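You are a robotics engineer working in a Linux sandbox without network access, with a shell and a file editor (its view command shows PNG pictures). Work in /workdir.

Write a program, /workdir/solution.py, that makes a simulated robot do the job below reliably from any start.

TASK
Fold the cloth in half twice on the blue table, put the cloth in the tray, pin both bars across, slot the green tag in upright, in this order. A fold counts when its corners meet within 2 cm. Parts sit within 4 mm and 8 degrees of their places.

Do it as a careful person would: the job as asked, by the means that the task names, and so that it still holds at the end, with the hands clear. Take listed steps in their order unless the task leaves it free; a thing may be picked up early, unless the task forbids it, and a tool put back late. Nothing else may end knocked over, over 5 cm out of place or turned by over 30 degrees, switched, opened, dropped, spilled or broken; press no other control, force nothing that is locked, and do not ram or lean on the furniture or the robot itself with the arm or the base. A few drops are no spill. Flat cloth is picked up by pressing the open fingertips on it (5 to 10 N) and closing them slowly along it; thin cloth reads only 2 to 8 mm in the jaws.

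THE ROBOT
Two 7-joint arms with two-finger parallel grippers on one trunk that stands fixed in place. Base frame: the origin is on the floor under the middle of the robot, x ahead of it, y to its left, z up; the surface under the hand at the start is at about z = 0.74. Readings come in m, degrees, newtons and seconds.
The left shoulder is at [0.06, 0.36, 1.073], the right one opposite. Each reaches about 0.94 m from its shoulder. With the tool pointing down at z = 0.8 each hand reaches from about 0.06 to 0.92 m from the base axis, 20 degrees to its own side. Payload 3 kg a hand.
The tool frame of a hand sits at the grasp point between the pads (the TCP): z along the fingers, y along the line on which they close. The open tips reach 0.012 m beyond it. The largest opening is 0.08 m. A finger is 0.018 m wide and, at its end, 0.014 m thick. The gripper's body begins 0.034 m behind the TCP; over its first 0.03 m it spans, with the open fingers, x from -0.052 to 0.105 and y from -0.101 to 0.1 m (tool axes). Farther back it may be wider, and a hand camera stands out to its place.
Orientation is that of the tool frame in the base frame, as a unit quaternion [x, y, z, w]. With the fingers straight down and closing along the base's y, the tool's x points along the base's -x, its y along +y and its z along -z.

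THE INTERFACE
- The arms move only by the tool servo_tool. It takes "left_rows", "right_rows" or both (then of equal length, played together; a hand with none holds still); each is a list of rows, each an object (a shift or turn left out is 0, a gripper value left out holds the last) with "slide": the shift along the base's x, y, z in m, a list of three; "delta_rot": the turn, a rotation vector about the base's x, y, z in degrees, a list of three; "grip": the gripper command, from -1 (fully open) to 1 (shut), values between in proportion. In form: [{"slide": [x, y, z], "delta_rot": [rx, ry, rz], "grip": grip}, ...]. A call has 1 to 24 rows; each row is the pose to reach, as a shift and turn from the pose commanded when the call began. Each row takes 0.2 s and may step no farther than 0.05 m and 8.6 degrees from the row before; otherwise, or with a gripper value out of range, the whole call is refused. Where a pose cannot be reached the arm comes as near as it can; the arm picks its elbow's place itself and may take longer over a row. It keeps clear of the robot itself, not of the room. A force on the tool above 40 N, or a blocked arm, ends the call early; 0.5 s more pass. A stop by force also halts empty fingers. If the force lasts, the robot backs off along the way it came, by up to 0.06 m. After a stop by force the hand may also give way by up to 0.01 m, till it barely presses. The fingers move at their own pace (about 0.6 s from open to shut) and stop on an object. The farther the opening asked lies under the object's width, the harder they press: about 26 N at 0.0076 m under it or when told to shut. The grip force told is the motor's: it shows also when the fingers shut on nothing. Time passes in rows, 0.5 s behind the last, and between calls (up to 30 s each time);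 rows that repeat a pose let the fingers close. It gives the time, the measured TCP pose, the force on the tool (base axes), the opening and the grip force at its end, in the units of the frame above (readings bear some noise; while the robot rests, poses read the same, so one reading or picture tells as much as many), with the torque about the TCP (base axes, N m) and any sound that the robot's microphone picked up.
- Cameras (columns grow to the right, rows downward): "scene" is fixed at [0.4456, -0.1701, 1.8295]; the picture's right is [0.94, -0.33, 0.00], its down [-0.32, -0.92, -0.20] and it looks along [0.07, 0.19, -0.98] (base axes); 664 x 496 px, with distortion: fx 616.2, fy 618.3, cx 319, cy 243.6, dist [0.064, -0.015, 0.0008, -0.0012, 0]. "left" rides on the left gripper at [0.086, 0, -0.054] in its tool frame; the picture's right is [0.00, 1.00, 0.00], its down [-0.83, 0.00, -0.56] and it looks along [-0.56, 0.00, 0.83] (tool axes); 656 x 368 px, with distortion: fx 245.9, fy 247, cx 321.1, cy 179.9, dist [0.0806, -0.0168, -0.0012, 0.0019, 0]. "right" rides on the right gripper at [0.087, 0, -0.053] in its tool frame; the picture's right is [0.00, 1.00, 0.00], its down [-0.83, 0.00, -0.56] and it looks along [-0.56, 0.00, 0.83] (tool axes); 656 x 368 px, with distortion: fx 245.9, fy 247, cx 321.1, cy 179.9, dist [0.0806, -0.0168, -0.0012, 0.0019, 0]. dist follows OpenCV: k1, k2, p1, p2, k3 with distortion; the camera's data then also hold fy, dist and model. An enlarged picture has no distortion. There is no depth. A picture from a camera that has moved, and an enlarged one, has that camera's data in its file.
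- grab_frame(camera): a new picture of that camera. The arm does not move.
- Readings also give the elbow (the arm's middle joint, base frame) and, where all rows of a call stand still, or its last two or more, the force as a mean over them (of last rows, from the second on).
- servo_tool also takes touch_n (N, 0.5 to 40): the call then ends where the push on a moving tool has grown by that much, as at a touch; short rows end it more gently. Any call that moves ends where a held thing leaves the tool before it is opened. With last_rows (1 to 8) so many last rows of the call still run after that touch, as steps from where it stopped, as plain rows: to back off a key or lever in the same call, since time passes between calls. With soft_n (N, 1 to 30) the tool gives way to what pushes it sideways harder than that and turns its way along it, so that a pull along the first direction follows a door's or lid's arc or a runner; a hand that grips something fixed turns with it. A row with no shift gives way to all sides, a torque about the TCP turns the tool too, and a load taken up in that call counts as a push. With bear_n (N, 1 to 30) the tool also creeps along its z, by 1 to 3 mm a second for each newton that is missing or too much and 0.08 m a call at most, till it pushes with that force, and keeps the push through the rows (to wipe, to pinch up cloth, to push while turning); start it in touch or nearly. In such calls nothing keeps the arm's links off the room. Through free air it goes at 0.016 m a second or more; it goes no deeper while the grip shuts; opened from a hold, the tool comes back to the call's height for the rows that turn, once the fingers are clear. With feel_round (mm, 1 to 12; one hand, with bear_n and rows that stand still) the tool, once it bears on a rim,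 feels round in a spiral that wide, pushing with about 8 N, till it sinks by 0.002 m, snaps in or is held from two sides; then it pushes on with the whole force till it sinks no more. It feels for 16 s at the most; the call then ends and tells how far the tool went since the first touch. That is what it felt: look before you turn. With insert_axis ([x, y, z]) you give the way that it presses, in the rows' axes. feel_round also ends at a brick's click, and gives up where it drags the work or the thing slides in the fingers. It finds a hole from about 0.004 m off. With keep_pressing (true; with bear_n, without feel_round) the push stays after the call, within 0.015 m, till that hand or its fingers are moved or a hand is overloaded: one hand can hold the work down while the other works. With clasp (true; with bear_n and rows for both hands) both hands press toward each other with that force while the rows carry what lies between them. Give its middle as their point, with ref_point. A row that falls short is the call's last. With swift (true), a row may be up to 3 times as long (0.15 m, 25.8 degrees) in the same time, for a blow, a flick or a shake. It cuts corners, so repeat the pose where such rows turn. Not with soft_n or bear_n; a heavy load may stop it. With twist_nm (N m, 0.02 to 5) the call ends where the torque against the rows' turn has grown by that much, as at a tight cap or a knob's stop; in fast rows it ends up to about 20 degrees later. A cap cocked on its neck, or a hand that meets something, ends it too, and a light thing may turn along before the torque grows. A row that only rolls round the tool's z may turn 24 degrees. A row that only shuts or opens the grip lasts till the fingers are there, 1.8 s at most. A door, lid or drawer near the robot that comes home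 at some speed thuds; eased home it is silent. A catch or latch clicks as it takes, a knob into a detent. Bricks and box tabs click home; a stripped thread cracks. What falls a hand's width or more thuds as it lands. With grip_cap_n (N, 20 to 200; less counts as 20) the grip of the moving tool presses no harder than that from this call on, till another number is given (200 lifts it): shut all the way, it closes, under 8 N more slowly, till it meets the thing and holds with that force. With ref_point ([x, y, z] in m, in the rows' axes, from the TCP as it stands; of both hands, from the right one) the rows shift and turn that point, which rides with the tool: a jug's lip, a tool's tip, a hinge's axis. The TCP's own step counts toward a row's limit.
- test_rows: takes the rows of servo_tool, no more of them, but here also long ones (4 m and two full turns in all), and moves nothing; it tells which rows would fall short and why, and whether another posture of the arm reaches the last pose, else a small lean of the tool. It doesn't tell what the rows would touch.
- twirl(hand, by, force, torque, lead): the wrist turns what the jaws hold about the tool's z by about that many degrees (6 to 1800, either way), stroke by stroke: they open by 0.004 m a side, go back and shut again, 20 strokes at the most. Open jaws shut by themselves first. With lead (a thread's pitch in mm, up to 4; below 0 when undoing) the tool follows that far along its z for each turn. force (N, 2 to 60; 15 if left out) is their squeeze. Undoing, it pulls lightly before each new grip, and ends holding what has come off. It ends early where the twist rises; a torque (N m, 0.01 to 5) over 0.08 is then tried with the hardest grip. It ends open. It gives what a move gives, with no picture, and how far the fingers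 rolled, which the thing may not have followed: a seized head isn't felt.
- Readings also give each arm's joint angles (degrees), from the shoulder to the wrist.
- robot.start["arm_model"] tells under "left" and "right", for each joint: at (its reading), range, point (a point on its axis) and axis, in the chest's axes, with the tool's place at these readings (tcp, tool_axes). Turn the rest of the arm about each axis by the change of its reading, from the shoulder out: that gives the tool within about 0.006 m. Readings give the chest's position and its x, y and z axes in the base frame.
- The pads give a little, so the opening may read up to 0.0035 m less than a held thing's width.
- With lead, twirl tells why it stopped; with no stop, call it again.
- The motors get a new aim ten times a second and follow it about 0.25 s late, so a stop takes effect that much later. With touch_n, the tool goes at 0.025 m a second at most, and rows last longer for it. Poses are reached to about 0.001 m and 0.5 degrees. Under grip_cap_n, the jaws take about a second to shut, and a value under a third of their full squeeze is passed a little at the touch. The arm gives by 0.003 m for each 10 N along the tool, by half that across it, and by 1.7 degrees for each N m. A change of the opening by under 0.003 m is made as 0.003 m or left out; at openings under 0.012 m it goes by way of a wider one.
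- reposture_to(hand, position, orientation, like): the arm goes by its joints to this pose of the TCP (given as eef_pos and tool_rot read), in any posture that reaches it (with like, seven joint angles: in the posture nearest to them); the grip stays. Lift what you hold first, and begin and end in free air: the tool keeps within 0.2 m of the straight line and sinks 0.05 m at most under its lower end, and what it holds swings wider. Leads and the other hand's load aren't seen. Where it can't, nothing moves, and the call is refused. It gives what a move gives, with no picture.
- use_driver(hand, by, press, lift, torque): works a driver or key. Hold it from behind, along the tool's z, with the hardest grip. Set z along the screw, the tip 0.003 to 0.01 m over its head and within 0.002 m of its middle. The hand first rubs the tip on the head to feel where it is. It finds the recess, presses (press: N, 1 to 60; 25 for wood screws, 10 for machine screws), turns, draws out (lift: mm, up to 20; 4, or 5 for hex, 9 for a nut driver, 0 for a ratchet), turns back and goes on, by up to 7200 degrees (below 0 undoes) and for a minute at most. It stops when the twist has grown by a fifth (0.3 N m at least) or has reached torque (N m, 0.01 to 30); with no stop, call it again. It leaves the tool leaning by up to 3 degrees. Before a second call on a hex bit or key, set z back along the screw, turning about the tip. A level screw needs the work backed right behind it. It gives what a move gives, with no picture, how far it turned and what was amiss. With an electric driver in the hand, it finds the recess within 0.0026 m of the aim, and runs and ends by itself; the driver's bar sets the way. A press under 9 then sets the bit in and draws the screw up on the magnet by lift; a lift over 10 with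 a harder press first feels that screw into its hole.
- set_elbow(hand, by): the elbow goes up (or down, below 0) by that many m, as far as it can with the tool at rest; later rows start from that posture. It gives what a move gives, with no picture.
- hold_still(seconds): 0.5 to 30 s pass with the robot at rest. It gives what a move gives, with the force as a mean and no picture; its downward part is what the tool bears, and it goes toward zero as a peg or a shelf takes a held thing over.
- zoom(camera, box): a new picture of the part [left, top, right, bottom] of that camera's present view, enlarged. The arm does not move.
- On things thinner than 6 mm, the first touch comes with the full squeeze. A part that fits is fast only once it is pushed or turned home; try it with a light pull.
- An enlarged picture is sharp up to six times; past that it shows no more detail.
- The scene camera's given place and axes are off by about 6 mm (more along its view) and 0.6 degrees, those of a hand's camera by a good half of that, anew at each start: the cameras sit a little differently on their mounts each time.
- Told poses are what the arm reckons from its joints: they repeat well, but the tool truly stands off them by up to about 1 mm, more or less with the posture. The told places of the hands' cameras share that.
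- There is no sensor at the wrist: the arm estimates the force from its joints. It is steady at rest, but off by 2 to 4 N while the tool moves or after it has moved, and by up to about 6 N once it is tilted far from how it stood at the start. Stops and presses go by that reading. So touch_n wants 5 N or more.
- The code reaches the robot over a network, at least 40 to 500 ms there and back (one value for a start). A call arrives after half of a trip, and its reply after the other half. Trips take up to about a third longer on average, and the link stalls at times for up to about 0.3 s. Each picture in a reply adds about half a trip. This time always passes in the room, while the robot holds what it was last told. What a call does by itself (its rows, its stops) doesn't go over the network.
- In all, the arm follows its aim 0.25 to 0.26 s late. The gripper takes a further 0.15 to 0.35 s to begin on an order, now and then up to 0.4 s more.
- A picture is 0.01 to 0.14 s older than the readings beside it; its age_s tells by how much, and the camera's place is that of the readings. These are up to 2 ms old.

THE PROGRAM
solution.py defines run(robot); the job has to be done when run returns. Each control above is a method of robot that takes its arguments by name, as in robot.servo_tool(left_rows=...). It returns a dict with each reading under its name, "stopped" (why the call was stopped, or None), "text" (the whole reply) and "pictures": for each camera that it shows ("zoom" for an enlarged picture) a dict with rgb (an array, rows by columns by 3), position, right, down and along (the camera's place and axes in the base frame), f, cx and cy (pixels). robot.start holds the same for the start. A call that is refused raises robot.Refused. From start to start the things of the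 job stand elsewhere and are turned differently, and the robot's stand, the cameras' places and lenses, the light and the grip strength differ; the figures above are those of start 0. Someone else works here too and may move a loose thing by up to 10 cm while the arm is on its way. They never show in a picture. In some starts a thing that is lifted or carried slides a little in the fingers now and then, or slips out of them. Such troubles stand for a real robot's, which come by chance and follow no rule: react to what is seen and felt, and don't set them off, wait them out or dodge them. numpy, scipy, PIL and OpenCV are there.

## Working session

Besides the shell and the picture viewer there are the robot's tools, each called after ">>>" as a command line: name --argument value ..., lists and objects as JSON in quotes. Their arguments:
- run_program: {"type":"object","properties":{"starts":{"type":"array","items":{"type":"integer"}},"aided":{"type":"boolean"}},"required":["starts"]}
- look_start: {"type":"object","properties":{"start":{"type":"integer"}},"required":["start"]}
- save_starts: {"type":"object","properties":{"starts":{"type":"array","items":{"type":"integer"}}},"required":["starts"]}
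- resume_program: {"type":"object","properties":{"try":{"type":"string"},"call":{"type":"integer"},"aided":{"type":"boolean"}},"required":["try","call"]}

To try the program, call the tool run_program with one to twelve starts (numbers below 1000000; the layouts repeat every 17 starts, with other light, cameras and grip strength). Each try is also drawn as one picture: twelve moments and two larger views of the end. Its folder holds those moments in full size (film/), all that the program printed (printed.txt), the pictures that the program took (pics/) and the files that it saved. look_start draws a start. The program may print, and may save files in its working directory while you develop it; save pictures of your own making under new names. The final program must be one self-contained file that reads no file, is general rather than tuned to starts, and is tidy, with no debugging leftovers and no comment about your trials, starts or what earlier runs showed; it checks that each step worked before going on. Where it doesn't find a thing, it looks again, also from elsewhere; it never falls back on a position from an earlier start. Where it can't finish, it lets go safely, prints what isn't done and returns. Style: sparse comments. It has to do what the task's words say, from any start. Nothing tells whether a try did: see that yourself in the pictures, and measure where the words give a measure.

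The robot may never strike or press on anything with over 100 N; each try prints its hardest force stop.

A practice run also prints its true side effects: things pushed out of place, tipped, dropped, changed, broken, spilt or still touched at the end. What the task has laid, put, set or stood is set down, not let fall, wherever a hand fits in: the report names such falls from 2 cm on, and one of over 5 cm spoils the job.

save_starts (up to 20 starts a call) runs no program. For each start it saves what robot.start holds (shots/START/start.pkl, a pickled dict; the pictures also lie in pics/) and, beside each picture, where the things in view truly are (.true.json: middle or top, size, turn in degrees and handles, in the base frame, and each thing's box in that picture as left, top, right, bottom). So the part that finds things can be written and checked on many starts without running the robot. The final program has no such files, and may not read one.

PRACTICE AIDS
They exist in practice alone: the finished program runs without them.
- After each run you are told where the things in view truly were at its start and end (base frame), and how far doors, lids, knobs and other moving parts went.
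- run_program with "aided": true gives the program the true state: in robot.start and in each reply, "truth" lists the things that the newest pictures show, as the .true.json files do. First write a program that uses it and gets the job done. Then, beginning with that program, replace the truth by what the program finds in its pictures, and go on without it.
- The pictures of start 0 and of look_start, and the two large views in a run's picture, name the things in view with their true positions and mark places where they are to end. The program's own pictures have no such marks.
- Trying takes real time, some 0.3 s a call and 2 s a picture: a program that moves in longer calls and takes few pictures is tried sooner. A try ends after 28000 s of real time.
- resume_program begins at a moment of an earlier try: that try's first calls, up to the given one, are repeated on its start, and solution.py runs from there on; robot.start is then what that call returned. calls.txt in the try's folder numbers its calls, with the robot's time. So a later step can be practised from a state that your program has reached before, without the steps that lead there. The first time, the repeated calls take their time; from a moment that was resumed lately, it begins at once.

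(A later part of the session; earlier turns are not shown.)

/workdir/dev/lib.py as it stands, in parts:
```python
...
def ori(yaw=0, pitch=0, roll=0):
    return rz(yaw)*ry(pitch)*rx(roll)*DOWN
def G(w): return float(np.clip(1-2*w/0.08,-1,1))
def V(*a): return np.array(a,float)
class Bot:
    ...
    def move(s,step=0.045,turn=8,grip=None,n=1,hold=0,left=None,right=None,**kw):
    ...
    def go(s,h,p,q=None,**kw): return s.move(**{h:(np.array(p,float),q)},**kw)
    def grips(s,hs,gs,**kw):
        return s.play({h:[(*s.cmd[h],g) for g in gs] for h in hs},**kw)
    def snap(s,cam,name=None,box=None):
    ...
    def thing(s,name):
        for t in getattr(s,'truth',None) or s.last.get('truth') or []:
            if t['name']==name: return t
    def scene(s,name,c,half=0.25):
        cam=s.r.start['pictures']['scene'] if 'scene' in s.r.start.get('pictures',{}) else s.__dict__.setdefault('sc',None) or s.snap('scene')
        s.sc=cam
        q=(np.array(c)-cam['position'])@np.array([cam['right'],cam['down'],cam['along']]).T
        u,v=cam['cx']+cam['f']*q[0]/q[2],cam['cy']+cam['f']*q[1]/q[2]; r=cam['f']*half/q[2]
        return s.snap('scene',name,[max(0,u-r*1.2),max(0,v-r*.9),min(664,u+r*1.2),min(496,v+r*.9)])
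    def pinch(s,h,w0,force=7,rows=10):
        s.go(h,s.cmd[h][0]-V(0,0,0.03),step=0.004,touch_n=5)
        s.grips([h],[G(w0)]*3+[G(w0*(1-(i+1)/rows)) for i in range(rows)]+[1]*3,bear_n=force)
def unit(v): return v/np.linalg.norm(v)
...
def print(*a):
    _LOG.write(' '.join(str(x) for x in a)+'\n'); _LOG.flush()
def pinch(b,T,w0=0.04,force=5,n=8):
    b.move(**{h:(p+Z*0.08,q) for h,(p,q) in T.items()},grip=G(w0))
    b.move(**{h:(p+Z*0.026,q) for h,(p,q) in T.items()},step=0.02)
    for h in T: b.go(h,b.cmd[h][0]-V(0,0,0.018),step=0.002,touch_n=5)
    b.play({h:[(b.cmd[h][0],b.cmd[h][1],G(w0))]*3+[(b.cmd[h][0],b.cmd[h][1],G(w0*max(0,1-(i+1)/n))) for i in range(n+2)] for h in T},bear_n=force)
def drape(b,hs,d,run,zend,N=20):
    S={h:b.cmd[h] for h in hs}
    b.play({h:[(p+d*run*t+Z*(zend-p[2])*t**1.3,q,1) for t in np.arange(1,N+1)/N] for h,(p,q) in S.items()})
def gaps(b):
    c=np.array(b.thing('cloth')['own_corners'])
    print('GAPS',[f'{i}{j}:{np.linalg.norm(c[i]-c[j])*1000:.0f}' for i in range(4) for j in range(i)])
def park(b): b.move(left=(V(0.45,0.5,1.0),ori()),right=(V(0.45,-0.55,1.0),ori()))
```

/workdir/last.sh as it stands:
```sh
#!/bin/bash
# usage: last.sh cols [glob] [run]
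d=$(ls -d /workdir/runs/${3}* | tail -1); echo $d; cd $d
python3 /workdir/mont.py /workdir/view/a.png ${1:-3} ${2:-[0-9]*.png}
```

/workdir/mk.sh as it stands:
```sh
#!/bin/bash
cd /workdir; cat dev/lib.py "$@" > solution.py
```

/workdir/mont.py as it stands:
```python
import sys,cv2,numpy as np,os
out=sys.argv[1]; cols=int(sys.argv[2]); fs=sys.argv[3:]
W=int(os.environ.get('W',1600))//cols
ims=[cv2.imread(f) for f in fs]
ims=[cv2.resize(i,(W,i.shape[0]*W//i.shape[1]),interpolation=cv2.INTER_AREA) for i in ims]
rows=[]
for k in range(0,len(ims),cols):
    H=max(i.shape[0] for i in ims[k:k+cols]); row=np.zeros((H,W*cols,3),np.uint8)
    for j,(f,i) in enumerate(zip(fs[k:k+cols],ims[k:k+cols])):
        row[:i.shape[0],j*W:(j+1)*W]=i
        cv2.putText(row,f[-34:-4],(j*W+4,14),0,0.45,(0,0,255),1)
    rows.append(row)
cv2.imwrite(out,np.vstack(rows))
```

>>> run_program --starts '[0]' --aided true

```text
start 0: the program ran to its end; ended at 93 s after 73 calls; force stops 0; side effects: none; picture: runs/010_start0/film.png
truly, at the start (base frame, m): cloth middle [0.53, -0.129, 0.741], its own corners [[0.395, 0.058, 0.741], [0.396, -0.302, 0.742], [0.656, -0.311, 0.741], [0.655, 0.049, 0.741]], 100% lying open; blue table top [0.649, 0.315, 0.74], turned -90.0 degrees; tray top [0.545, 0.215, 0.744], turned -90.0 degrees; keeper bar middle [0.703, -0.179, 0.748], turned -86.0 degrees; keeper bar middle [0.805, -0.166, 0.748], turned -99.0 degrees; green tag middle [0.705, 0.03, 0.78], turned -90.0 degrees; tray middle [0.539, 0.215, 0.767], turned -90.0 degrees; leaflet middle [0.843, 0.325, 0.873], turned -90.0 degrees; swatch pad middle [0.6, 0.415, 0.752], turned -180.0 degrees; binding roll middle [0.46, 0.415, 0.756], turned 90.0 degrees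; red tag middle [0.765, 0.03, 0.78], turned -90.0 degrees; brown mailer right inner wall middle [0.52, 0.514, 0.741], turned to 0.0 degrees (shut 90.0, open 0.0); brown mailer right wall top middle [0.52, 0.545, 0.741], turned to 0.0 degrees (shut 90.0, open 0.0); brown mailer right back ear middle [0.612, 0.582, 0.741], turned to 0.0 degrees (shut 90.0, open 0.0); brown mailer right outer wall middle [0.52, 0.578, 0.741], turned to 0.0 degrees (shut 90.0, open 0.0)
truly, at the end (base frame, m): cloth middle [0.497, -0.13, 0.742], its own corners [[0.352, 0.037, 0.741], [0.365, -0.283, 0.742], [0.624, -0.309, 0.741], [0.611, 0.05, 0.741]], 98% lying open; blue table top [0.649, 0.315, 0.74], turned -90.0 degrees; tray top [0.545, 0.215, 0.744], turned -90.0 degrees; keeper bar middle [0.703, -0.179, 0.748], turned -86.0 degrees; keeper bar middle [0.805, -0.166, 0.748], turned -99.0 degrees; green tag middle [0.705, 0.03, 0.78], turned -90.0 degrees; binding roll middle [0.46, 0.415, 0.756], turned 90.0 degrees; swatch pad middle [0.6, 0.415, 0.752], turned -180.0 degrees; brown mailer right inner wall middle [0.52, 0.514, 0.741], turned to 0.0 degrees (shut 90.0, open 0.0); brown mailer right wall top middle [0.52, 0.545, 0.741], turned to 0.0 degrees (shut 90.0, open 0.0); brown mailer right front ear middle [0.428, 0.582, 0.741], turned to -0.0 degrees (shut 90.0, open 0.0); brown mailer right outer wall middle [0.52, 0.578, 0.741], turned to 0.0 degrees (shut 90.0, open 0.0); tray middle [0.539, 0.215, 0.767], turned -90.0 degrees; brown mailer right back ear middle [0.612, 0.582, 0.741], turned to 0.0 degrees (shut 90.0, open 0.0); brown mailer front wall middle [0.427, 0.71, 0.741], turned to 0.0 degrees (shut 90.0, open 0.0); red tag middle [0.765, 0.03, 0.78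], turned -90.0 degrees
truly, parts that move: brown mailer right inner wall turns from 90 (shut) to 0 (open) degrees: 0 at the start, 0 to 0 on the way, 0 at the end; brown mailer right wall top turns from 90 (shut) to 0 (open) degrees: 0 at the start, 0 to 0 on the way, 0 at the end; brown mailer right back ear turns from 90 (shut) to 0 (open) degrees: 0 at the start, 0 to 0 on the way, 0 at the end; brown mailer right outer wall turns from 90 (shut) to 0 (open) degrees: 0 at the start, 0 to 0 on the way, 0 at the end; brown mailer right lid wing turns from 90 (shut) to 0 (open) degrees: 0 at the start, 0 to 0 on the way, 0 at the end; brown mailer right front ear turns from 90 (shut) to 0 (open) degrees: -0 at the start, -0 to -0 on the way, -0 at the end; brown mailer front wall turns from 90 (shut) to 0 (open) degrees: 0 at the start, 0 to 0 on the way, 0 at the end
```

```bash
cd /workdir; W=1980 ./last.sh 6; cut -c1-150 $(ls -d runs/*|tail -1)/log.txt | grep -E 'TEST|shut|gf=[12][0-9]|real|limit'
```

```text
/workdir/runs/010_start0
TEST 180
t=13.9 r p=[ 0.4258 -0.1218  0.7529] c=[ 0.4258 -0.1218  0.7529] F=[-0.3 -0.2  3.6] w=0.0023 gf=24.5 
shut180 cloth [[0.384, 0.037, 0.741], [0.383, -0.276, 0.742], [0.641, -0.31, 0.741], [0.644, 0.048, 0.741]] top 0.756 open 0.98 ctr [0.524, -0.128, 0.
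TEST 172
t=27.7 r p=[ 0.4195 -0.126   0.7531] c=[ 0.4195 -0.126   0.7531] F=[-1.8  2.2  5. ] w=0.0029 gf=26.2 
shut172 cloth [[0.365, 0.023, 0.741], [0.373, -0.262, 0.742], [0.629, -0.306, 0.741], [0.624, 0.051, 0.741]] top 0.761 open 0.93 ctr [0.512, -0.126, 0
TEST 188
t=41.9 r p=[ 0.4045 -0.1194  0.7529] c=[ 0.4045 -0.1194  0.7529] F=[-0.8 -0.1  4.3] w=0.0027 gf=22.6 
shut188 cloth [[0.354, 0.017, 0.741], [0.362, -0.249, 0.742], [0.616, -0.305, 0.741], [0.612, 0.051, 0.741]] top 0.765 open 0.91 ctr [0.502, -0.125, 0
TEST 164
t=55.7 r p=[ 0.3951 -0.1304  0.754 ] c=[ 0.3951 -0.1304  0.754 ] F=[ 0.6 -1.2  4.4] w=0.0082 gf=25.1 
shut164 cloth [[0.355, 0.031, 0.741], [0.359, -0.245, 0.742], [0.612, -0.306, 0.741], [0.615, 0.052, 0.741]] top 0.761 open 0.92 ctr [0.499, -0.123, 0
TEST 196
t=74.6 r p=[ 0.3868 -0.1013  0.753 ] c=[ 0.3868 -0.1013  0.753 ] F=[-0.6  1.4  3.9] w=0.0027 gf=24.3 
shut196 cloth [[0.344, 0.012, 0.741], [0.36, -0.272, 0.742], [0.618, -0.308, 0.741], [0.602, 0.049, 0.741]] top 0.758 open 0.93 ctr [0.495, -0.131, 0.
TEST 180
t=89.7 r p=[ 0.3887 -0.1201  0.7531] c=[ 0.3887 -0.1201  0.7531] F=[-1.   0.6  2.9] w=0.0036 gf=25.5 
shut180 cloth [[0.341, 0.008, 0.741], [0.359, -0.267, 0.742], [0.616, -0.308, 0.741], [0.598, 0.048, 0.741]] top 0.758 open 0.92 ctr [0.494, -0.132, 0
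real 192.4496603012085
```

View /workdir/view/a.png

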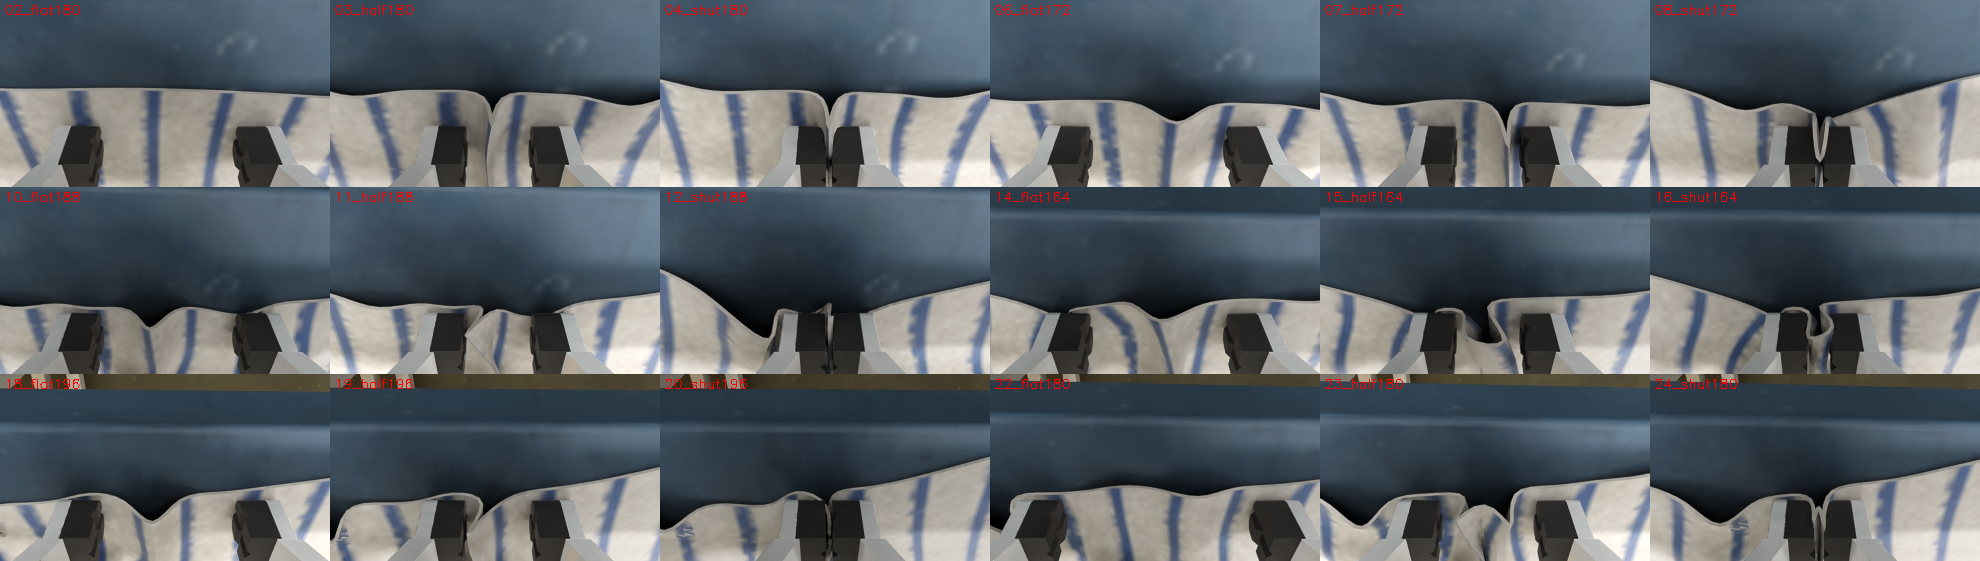

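```bash
cd /workdir; sed -n 8,16p runs/008_start0/calls.txt; cat > dev/e5.py <<'EOF'
def run(robot):
    b=Bot(robot); t0=time.time()
    H=('left','right'); ex=V(1,0,0)
    b.grips(H,[G(0.03)]*3)
    b.move(**{h:(np.r_[b.cmd[h][0][:2],0.7575],None) for h in H},step=0.005)
    b.move(**{h:(b.cmd[h][0]-ex*0.035,None) for h in H},step=0.005)
    b.snap('left','iron')
    b.move(**{h:(b.cmd[h][0]+Z*0.06,None) for h in H},step=0.02)
    b.snap('left','ironed')
    b.move(right=(V(0.45,-0.38,0.88),ori(90,-30)),left=(V(0.46,0,0.88),ori()))
    h='left'
    for w0,F in [(0.08,8)]:
        b.snap('scene')
        c=np.array(b.thing('cloth')['own_corners']); c[:,2]=0.74
        l=c[c[:,1]>c[:,1].mean()].mean(0); r=c[c[:,1]<c[:,1].mean()].mean(0)
        ey=unit(l-r); ex=V(ey[1],-ey[0],0); yaw=np.degrees(np.arctan2(ex[1],ex[0]))
        print('TRY',w0,F)
        pinch(b,{h:((l+r)/2-ex*0.06,ori(yaw))},w0,F,16)
        b.snap(h,'pinch2')
    b.go(h,b.cmd[h][0]+Z*0.165,step=0.012)
    b.go(h,b.cmd[h][0]-ey*0.06,step=0.012)
    b.snap(h,'hang2'); b.snap('right','hang2')
    drape(b,[h],ey,0.20,0.765,24)
    b.snap(h,'end2')
    b.grips([h],[G(0.04)]*4)
    b.go(h,b.cmd[h][0]+Z*0.06,step=0.02)
    park(b)
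    b.scene('scene',[0.5,-0.1,0.74],0.15); gaps(b)
    print('real',time.time()-t0)
EOF
./mk.sh dev/e5.py
```

```text
8 29.9 s servo_tool
9 31.3 s servo_tool
10 31.5 s grab_frame
11 31.8 s grab_frame
12 36.7 s servo_tool
13 36.9 s grab_frame
14 37.2 s grab_frame
15 39.3 s servo_tool
16 40.8 s servo_tool
```

>>> resume_program --try "008_start0" --call 12 --aided true

```text
start 0: the program ran to its end; ended at 90 s after 24 calls; force stops 0; side effects: none; picture: runs/011_start0/film.png
truly, at the start (base frame, m): cloth middle [0.53, -0.129, 0.741], its own corners [[0.395, 0.058, 0.741], [0.396, -0.302, 0.742], [0.656, -0.311, 0.741], [0.655, 0.049, 0.741]], 100% lying open; blue table top [0.649, 0.315, 0.74], turned -90.0 degrees; tray top [0.545, 0.215, 0.744], turned -90.0 degrees; keeper bar middle [0.703, -0.179, 0.748], turned -86.0 degrees; keeper bar middle [0.805, -0.166, 0.748], turned -99.0 degrees; green tag middle [0.705, 0.03, 0.78], turned -90.0 degrees; tray middle [0.539, 0.215, 0.767], turned -90.0 degrees; leaflet middle [0.843, 0.325, 0.873], turned -90.0 degrees; swatch pad middle [0.6, 0.415, 0.752], turned -180.0 degrees; binding roll middle [0.46, 0.415, 0.756], turned 90.0 degrees; red tag middle [0.765, 0.03, 0.78], turned -90.0 degrees; brown mailer right inner wall middle [0.52, 0.514, 0.741], turned to 0.0 degrees (shut 90.0, open 0.0); brown mailer right wall top middle [0.52, 0.545, 0.741], turned to 0.0 degrees (shut 90.0, open 0.0); brown mailer right back ear middle [0.612, 0.582, 0.741], turned to 0.0 degrees (shut 90.0, open 0.0); brown mailer right outer wall middle [0.52, 0.578, 0.741], turned to 0.0 degrees (shut 90.0, open 0.0)
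truly, at the end (base frame, m): cloth middle [0.454, -0.042, 0.746], its own corners [[0.507, -0.138, 0.741], [0.501, -0.137, 0.742], [0.513, -0.136, 0.743], [0.515, -0.109, 0.741]], 28% lying open; blue table top [0.649, 0.315, 0.74], turned -90.0 degrees; tray top [0.545, 0.215, 0.744], turned -90.0 degrees; keeper bar middle [0.703, -0.179, 0.748], turned -86.0 degrees; keeper bar middle [0.805, -0.166, 0.748], turned -99.0 degrees; green tag middle [0.705, 0.03, 0.78], turned -90.0 degrees; binding roll middle [0.46, 0.415, 0.756], turned 90.0 degrees; brown mailer right inner wall middle [0.52, 0.514, 0.741], turned to 0.0 degrees (shut 90.0, open 0.0); brown mailer right front ear middle [0.428, 0.582, 0.741], turned to -0.0 degrees (shut 90.0, open 0.0); brown mailer right wall top middle [0.52, 0.545, 0.741], turned to 0.0 degrees (shut 90.0, open 0.0); brown mailer right outer wall middle [0.52, 0.578, 0.741], turned to 0.0 degrees (shut 90.0, open 0.0); blue t-shirt middle [0.464, -0.744, 0.786], its own corners (two of the hem, then the upper outer ends) [[0.562, -0.786, 0.742], [0.53, -0.768, 0.741], [0.561, -0.704, 0.77], [0.56, -0.718, 0.744]], the middle of its top edge [0.405, -0.723, 0.819], 13% lying open; swatch pad middle [0.6, 0.415, 0.752], turned -180.0 degrees; brown mailer right back ear middle [0.612, 0.582, 0.741], turned to 0.0 degrees (shut 90.0, open 0.0); brown mailer front wall middle [0.427, 0.71, 0.741], turned to 0.0 degrees (shut 90.0, open 0.0); brown mailer middle [0.52, 0.71, 0.741], turned -90.0 degrees
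truly, parts that move: brown mailer right inner wall turns from 90 (shut) to 0 (open) degrees: 0 at the start, 0 to 0 on the way, 0 at the end; brown mailer right wall top turns from 90 (shut) to 0 (open) degrees: 0 at the start, 0 to 0 on the way, 0 at the end; brown mailer right back ear turns from 90 (shut) to 0 (open) degrees: 0 at the start, 0 to 0 on the way, 0 at the end; brown mailer right outer wall turns from 90 (shut) to 0 (open) degrees: 0 at the start, 0 to 0 on the way, 0 at the end; brown mailer right front ear turns from 90 (shut) to 0 (open) degrees: -0 at the start, -0 to -0 on the way, -0 at the end; brown mailer front wall turns from 90 (shut) to 0 (open) degrees: 0 at the start, 0 to 0 on the way, 0 at the end
```

```bash
cd /workdir; W=1600 ./last.sh 4; cut -c1-160 $(ls -d runs/*|tail -1)/log.txt | uniq | grep -E 'cloth|gf=[12][0-9]|GAPS|limit'
```

```text
/workdir/runs/011_start0
iron cloth [[0.514, 0.058, 0.741], [0.513, -0.301, 0.741], [0.516, -0.311, 0.742], [0.514, 0.049, 0.743]] top 0.756 open 0.55 ctr [0.456, -0.129, 0.742]
ironed cloth [[0.514, 0.058, 0.741], [0.513, -0.301, 0.741], [0.516, -0.311, 0.742], [0.514, 0.049, 0.743]] top 0.756 open 0.54 ctr [0.456, -0.129, 0.742]
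t=71.0 l p=[ 0.4555 -0.1273  0.7542] c=[ 0.4555 -0.1273  0.7542] F=[-0.5  0.1  7.8] w=0.0068 gf=11.4 
pinch2 cloth [[0.516, 0.023, 0.741], [0.516, -0.267, 0.741], [0.519, -0.276, 0.742], [0.516, 0.013, 0.743]] top 0.78 open 0.42 ctr [0.458, -0.129, 0.745]
hang2 cloth [[0.506, -0.176, 0.744], [0.498, -0.186, 0.749], [0.509, -0.189, 0.751], [0.513, -0.175, 0.762]] top 0.931 open 0.07 ctr [0.454, -0.185, 0.841]
hang2 cloth [[0.506, -0.182, 0.744], [0.498, -0.19, 0.749], [0.509, -0.192, 0.751], [0.513, -0.181, 0.762]] top 0.931 open 0.07 ctr [0.454, -0.186, 0.841]
end2 cloth [[0.507, -0.138, 0.741], [0.5, -0.137, 0.743], [0.512, -0.136, 0.743], [0.515, -0.109, 0.741]] top 0.78 open 0.24 ctr [0.454, -0.045, 0.748]
scene cloth [[0.507, -0.138, 0.741], [0.501, -0.137, 0.742], [0.513, -0.136, 0.743], [0.515, -0.109, 0.741]] top 0.776 open 0.28 ctr [0.454, -0.042, 0.746]
GAPS ['10:6', '20:7', '21:12', '30:30', '31:31', '32:27']
```

View /workdir/view/a.png

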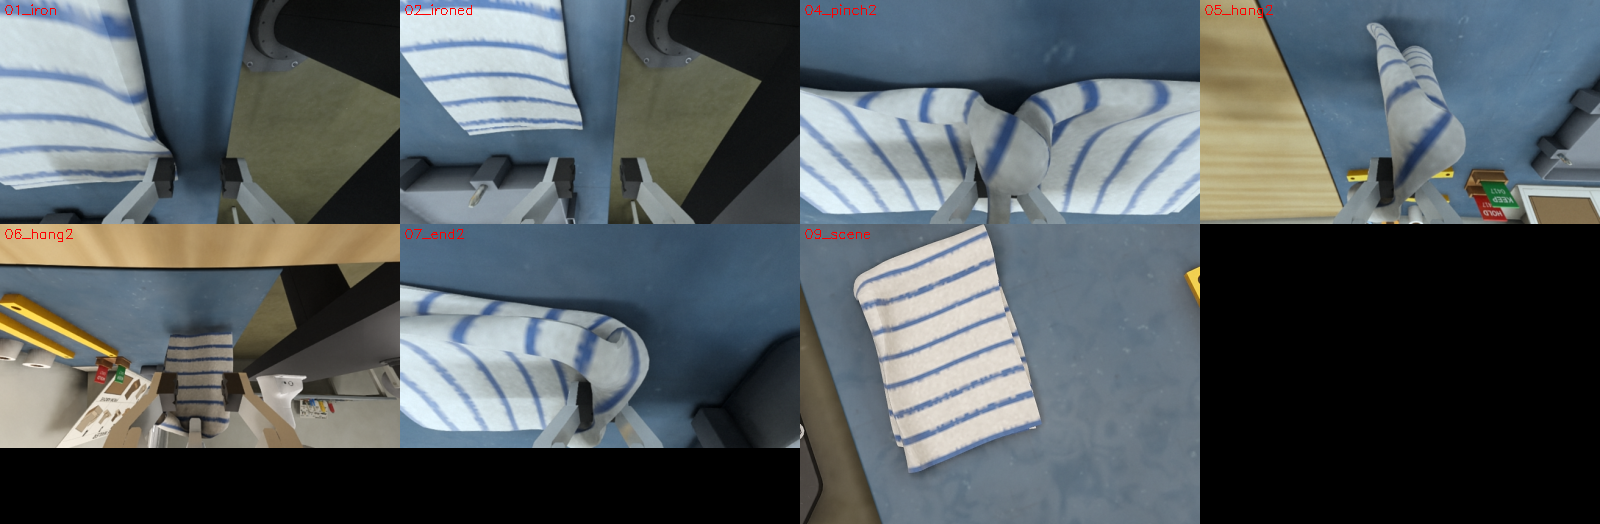

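```bash
cd /workdir && ls && cat dev/lib.py && cat dev/e4.py && cat dev/e5.py && cat geo.py && cat last.sh mk.sh
```

```text
dev
geo.py
last.sh
mk.sh
mont.py
pics
runs
shots
solution.py
start0
view
import numpy as np, cv2, pickle, time
from scipy.spatial.transform import Rotation as R, Slerp
np.set_printoptions(precision=4,suppress=True,linewidth=160)
DOWN = R.from_quat([0,1,0,0])
def rx(a): return R.from_euler('x',a,degrees=True)
def ry(a): return R.from_euler('y',a,degrees=True)
def rz(a): return R.from_euler('z',a,degrees=True)
def ori(yaw=0, pitch=0, roll=0):
    return rz(yaw)*ry(pitch)*rx(roll)*DOWN
def G(w): return float(np.clip(1-2*w/0.08,-1,1))
def V(*a): return np.array(a,float)
class Bot:
    def __init__(s, robot):
        s.r=robot; s.last=robot.start; s.n=0
        s.cmd={h:(s.pos(h),s.rot(h)) for h in('left','right')}
    def pos(s,h): return np.array(s.last[h+'_eef_pos'])
    def rot(s,h): return R.from_quat(s.last[h+'_tool_rot'])
    def force(s,h): return np.array(s.last[h+'_wrist_force'])
    def width(s,h): return s.last[h+'_grip_width']
    def sync(s,h): s.cmd[h]=(s.pos(h),s.rot(h))
    def state(s,h): return f"{h[0]} p={s.pos(h)} c={s.cmd[h][0]} F={s.force(h)} w={s.width(h)} gf={s.last[h+'_grip_force']}"
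    def play(s,paths,**kw):
        n=len(next(iter(paths.values())))
        for a in range(0,n,24):
            args={}
            for h,path in paths.items():
                p0,q0=s.cmd[h]; rows=[]
                for p,q,g in path[a:a+24]:
                    row=dict(slide=[float(v) for v in p-p0],delta_rot=[float(v) for v in (q*q0.inv()).as_rotvec(degrees=True)])
                    if g is not None: row['grip']=g
                    rows.append(row)
                args[h+'_rows']=rows
            s.last=s.r.servo_tool(**args,**kw)
            for h,path in paths.items():
                s.cmd[h]=path[a:a+24][-1][:2]
                if s.last['stopped'] or 'bear_n' in kw: s.sync(h)
            print(f"t={s.last['time_s']}",' | '.join(s.state(h) for h in paths),(s.last['stopped'] or '')[:90])
            extra=[l for l in s.last['text'].split('\n') if not l.startswith(('time_s','left_','right_','chest','left joints','right joints','stopped'))]
            if extra: print('   >>',extra)
            if s.last['stopped']: break
        return s.last
    def move(s,step=0.045,turn=8,grip=None,n=1,hold=0,left=None,right=None,**kw):
        tg={h:t for h,t in(('left',left),('right',right)) if t is not None}
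        for h,(p,q) in tg.items():
            p0,q0=s.cmd[h]
            if q is None: q=q0
            n=max(n,int(np.ceil(np.linalg.norm(p-p0)/step)),int(np.ceil(np.degrees((q*q0.inv()).magnitude())/turn)))
        paths={}
        for h,(p,q) in tg.items():
            p0,q0=s.cmd[h]
            if q is None: q=q0
            w=(q*q0.inv()).as_rotvec()
            paths[h]=[(p0+(np.array(p)-p0)*t,R.from_rotvec(w*t)*q0,grip) for t in list(np.arange(1,n+1)/n)+[1]*hold]
        return s.play(paths,**kw)
    def go(s,h,p,q=None,**kw): return s.move(**{h:(np.array(p,float),q)},**kw)
    def grips(s,hs,gs,**kw):
        return s.play({h:[(*s.cmd[h],g) for g in gs] for h in hs},**kw)
    def snap(s,cam,name=None,box=None):
        r=s.r.zoom(camera=cam,box=[int(b) for b in box]) if box is not None else s.r.grab_frame(camera=cam)
        pic=r['pictures']['zoom' if box is not None else cam]
        s.truth=r.get('truth'); s.n+=1
        if name:
            cv2.imwrite(f'{s.n:02d}_{name}.png',pic['rgb'][:,:,::-1]); pickle.dump(dict(pic,truth=s.truth),open(f'{s.n:02d}_{name}.pkl','wb'))
            c=s.thing('cloth')
            if c: print(name,'cloth',c['own_corners'],'top',c['top_z'],'open',c['lies_open'],'ctr',c['centre'])
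        return pic
    def thing(s,name):
        for t in getattr(s,'truth',None) or s.last.get('truth') or []:
            if t['name']==name: return t
    def scene(s,name,c,half=0.25):
        cam=s.r.start['pictures']['scene'] if 'scene' in s.r.start.get('pictures',{}) else s.__dict__.setdefault('sc',None) or s.snap('scene')
        s.sc=cam
        q=(np.array(c)-cam['position'])@np.array([cam['right'],cam['down'],cam['along']]).T
        u,v=cam['cx']+cam['f']*q[0]/q[2],cam['cy']+cam['f']*q[1]/q[2]; r=cam['f']*half/q[2]
        return s.snap('scene',name,[max(0,u-r*1.2),max(0,v-r*.9),min(664,u+r*1.2),min(496,v+r*.9)])
    def pinch(s,h,w0,force=7,rows=10):
        s.go(h,s.cmd[h][0]-V(0,0,0.03),step=0.004,touch_n=5)
        s.grips([h],[G(w0)]*3+[G(w0*(1-(i+1)/rows)) for i in range(rows)]+[1]*3,bear_n=force)
def unit(v): return v/np.linalg.norm(v)
Z=V(0,0,1)
def corners(b):
    c=np.array(b.thing('cloth')['own_corners']); c[:,2]=0.74
    m=c.mean(0); out={}
    for p in c: out[('n' if p[0]<m[0] else 'f')+('l' if p[1]>m[1] else 'r')]=p
    return out
_LOG=open('log.txt','w')
def print(*a):
    _LOG.write(' '.join(str(x) for x in a)+'\n'); _LOG.flush()
def pinch(b,T,w0=0.04,force=5,n=8):
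    b.move(**{h:(p+Z*0.08,q) for h,(p,q) in T.items()},grip=G(w0))
    b.move(**{h:(p+Z*0.026,q) for h,(p,q) in T.items()},step=0.02)
    for h in T: b.go(h,b.cmd[h][0]-V(0,0,0.018),step=0.002,touch_n=5)
    b.play({h:[(b.cmd[h][0],b.cmd[h][1],G(w0))]*3+[(b.cmd[h][0],b.cmd[h][1],G(w0*max(0,1-(i+1)/n))) for i in range(n+2)] for h in T},bear_n=force)
def drape(b,hs,d,run,zend,N=20):
    S={h:b.cmd[h] for h in hs}
    b.play({h:[(p+d*run*t+Z*(zend-p[2])*t**1.3,q,1) for t in np.arange(1,N+1)/N] for h,(p,q) in S.items()})
def gaps(b):
    c=np.array(b.thing('cloth')['own_corners'])
    print('GAPS',[f'{i}{j}:{np.linalg.norm(c[i]-c[j])*1000:.0f}' for i in range(4) for j in range(i)])
def park(b): b.move(left=(V(0.45,0.5,1.0),ori()),right=(V(0.45,-0.55,1.0),ori()))
def run(robot):
    b=Bot(robot); t0=time.time()
    c=corners(b)
    L=(c['nl']+c['fl'])/2; Rr=(c['nr']+c['fr'])/2
    ey=unit(L-Rr); ex=V(ey[1],-ey[0],0); yaw=np.degrees(np.arctan2(ex[1],ex[0]))
    H=('left','right')
    pinch(b,{'left':(L-ey*0.03,ori(yaw+90)),'right':(Rr+ey*0.03,ori(yaw-90))})
    for h in H: b.snap(h,'pinch')
    b.move(**{h:(b.cmd[h][0]+Z*0.125,None) for h in H},step=0.012)
    b.move(**{h:(b.cmd[h][0]+ex*0.03,None) for h in H},step=0.012)
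    for h in H: b.snap(h,'hang')
    drape(b,H,-ex,0.15,0.76)
    for h in H: b.snap(h,'end')
    b.grips(H,[G(0.04)]*4)
    b.move(**{h:(b.cmd[h][0]+Z*0.06,None) for h in H},step=0.02)
    park(b)
    b.scene('scene',[0.5,-0.13,0.74],0.22); gaps(b)
    c=np.array(b.thing('cloth')['own_corners']); c[:,2]=0.74
    l=c[c[:,1]>c[:,1].mean()].mean(0); r=c[c[:,1]<c[:,1].mean()].mean(0)
    ey=unit(l-r); ex=V(ey[1],-ey[0],0); yaw=np.degrees(np.arctan2(ex[1],ex[0]))
    h='left'
    pinch(b,{h:((l+r)/2-ex*0.06,ori(yaw))})
    b.snap(h,'pinch2')
    b.go('right',V(0.45,-0.38,0.88),ori(90,-30))
    b.go(h,b.cmd[h][0]+Z*0.175,step=0.012)
    b.go(h,b.cmd[h][0]-ey*0.06,step=0.012)
    b.snap(h,'hang2'); b.snap('right','hang2')
    drape(b,[h],ey,0.20,0.765,24)
    b.snap(h,'end2')
    b.grips([h],[G(0.04)]*4)
    b.go(h,b.cmd[h][0]+Z*0.06,step=0.02)
    park(b)
    b.scene('scene',[0.5,-0.1,0.74],0.15); gaps(b)
    print('real',time.time()-t0)
def run(robot):
    b=Bot(robot); t0=time.time()
    H=('left','right'); ex=V(1,0,0)
    b.grips(H,[G(0.03)]*3)
    b.move(**{h:(np.r_[b.cmd[h][0][:2],0.7575],None) for h in H},step=0.005)
    b.move(**{h:(b.cmd[h][0]-ex*0.035,None) for h in H},step=0.005)
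    b.snap('left','iron')
    b.move(**{h:(b.cmd[h][0]+Z*0.06,None) for h in H},step=0.02)
    b.snap('left','ironed')
    b.move(right=(V(0.45,-0.38,0.88),ori(90,-30)),left=(V(0.46,0,0.88),ori()))
    h='left'
    for w0,F in [(0.08,8)]:
        b.snap('scene')
        c=np.array(b.thing('cloth')['own_corners']); c[:,2]=0.74
        l=c[c[:,1]>c[:,1].mean()].mean(0); r=c[c[:,1]<c[:,1].mean()].mean(0)
        ey=unit(l-r); ex=V(ey[1],-ey[0],0); yaw=np.degrees(np.arctan2(ex[1],ex[0]))
        print('TRY',w0,F)
        pinch(b,{h:((l+r)/2-ex*0.06,ori(yaw))},w0,F,16)
        b.snap(h,'pinch2')
    b.go(h,b.cmd[h][0]+Z*0.165,step=0.012)
    b.go(h,b.cmd[h][0]-ey*0.06,step=0.012)
    b.snap(h,'hang2'); b.snap('right','hang2')
    drape(b,[h],ey,0.20,0.765,24)
    b.snap(h,'end2')
    b.grips([h],[G(0.04)]*4)
    b.go(h,b.cmd[h][0]+Z*0.06,step=0.02)
    park(b)
    b.scene('scene',[0.5,-0.1,0.74],0.15); gaps(b)
    print('real',time.time()-t0)
import numpy as np, cv2, pickle, json
def load(p):
    if p.endswith('.pkl'): return pickle.load(open(p,'rb'))
    d=json.load(open(p[:-4]+'.json')); d={k:(np.array(v) if isinstance(v,list) else v) for k,v in d.items()}
    d['rgb']=cv2.imread(p)[:,:,::-1].copy(); return d
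def axes(c): return np.array([c['right'],c['down'],c['along']],float)
def project(c,P):
    q=(np.asarray(P,float)-c['position'])@axes(c).T
    x,y=q[...,0]/q[...,2],q[...,1]/q[...,2]
    if c.get('dist') is not None:
        k1,k2,p1,p2,k3=c['dist']; r=x*x+y*y; g=1+r*(k1+r*(k2+r*k3))
        x,y=x*g+2*p1*x*y+p2*(r+2*x*x), y*g+p1*(r+2*y*y)+2*p2*x*y
    return np.stack([c['cx']+c['f']*x,c['cy']+c.get('fy',c['f'])*y],-1)
def ray(c,uv):
    uv=np.asarray(uv,float)
    K=np.array([[c['f'],0,c['cx']],[0,c.get('fy',c['f']),c['cy']],[0,0,1]])
    d=np.array(c.get('dist',[0]*5),float)
    n=cv2.undistortPointsIter(uv.reshape(-1,1,2),K,d,None,None,(3,50,1e-9)).reshape(uv.shape)
    return np.concatenate([n,np.ones(n.shape[:-1]+(1,))],-1)@axes(c)
def unproject(c,uv,z):
    d=ray(c,uv); return c['position']+d*((z-c['position'][2])/d[...,2])[...,None]
def top(c,x0,x1,y0,y1,z,res,grid=0.01):
    xs=np.arange(x1,x0,-res); ys=np.arange(y1,y0,-res)
    X,Y=np.meshgrid(xs,ys,indexing='ij')
    uv=project(c,np.stack([X,Y,np.full_like(X,z)],-1)).astype(np.float32)
    im=cv2.remap(np.ascontiguousarray(c['rgb'][:,:,::-1]),uv[...,0],uv[...,1],cv2.INTER_CUBIC)
    if grid:
        for x in np.arange(np.ceil(x0/grid)*grid,x1,grid):
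            r=int(round((x1-x)/res)); cv2.line(im,(0,r),(12,r),(0,0,255),1); cv2.putText(im,f'{x:.2f}',(12,r+4),0,0.35,(0,0,255))
            for y in np.arange(np.ceil(y0/grid)*grid,y1,grid):
                cv2.circle(im,(int(round((y1-y)/res)),r),1,(0,0,255),-1)
        for y in np.arange(np.ceil(y0/grid)*grid,y1,grid):
            r=int(round((y1-y)/res)); cv2.putText(im,f'{y:.2f}',(r-12,12),0,0.35,(0,0,255))
    return im
def tri(obs):
    A=np.zeros((3,3));b=np.zeros(3)
    for c,uv in obs:
        d=ray(c,uv);d/=np.linalg.norm(d);M=np.eye(3)-np.outer(d,d);A+=M;b+=M@c['position']
    return np.linalg.solve(A,b)
#!/bin/bash
# usage: last.sh cols [glob] [run]
d=$(ls -d /workdir/runs/${3}* | tail -1); echo $d; cd $d
python3 /workdir/mont.py /workdir/view/a.png ${1:-3} ${2:-[0-9]*.png}
#!/bin/bash
cd /workdir; cat dev/lib.py "$@" > solution.py
```

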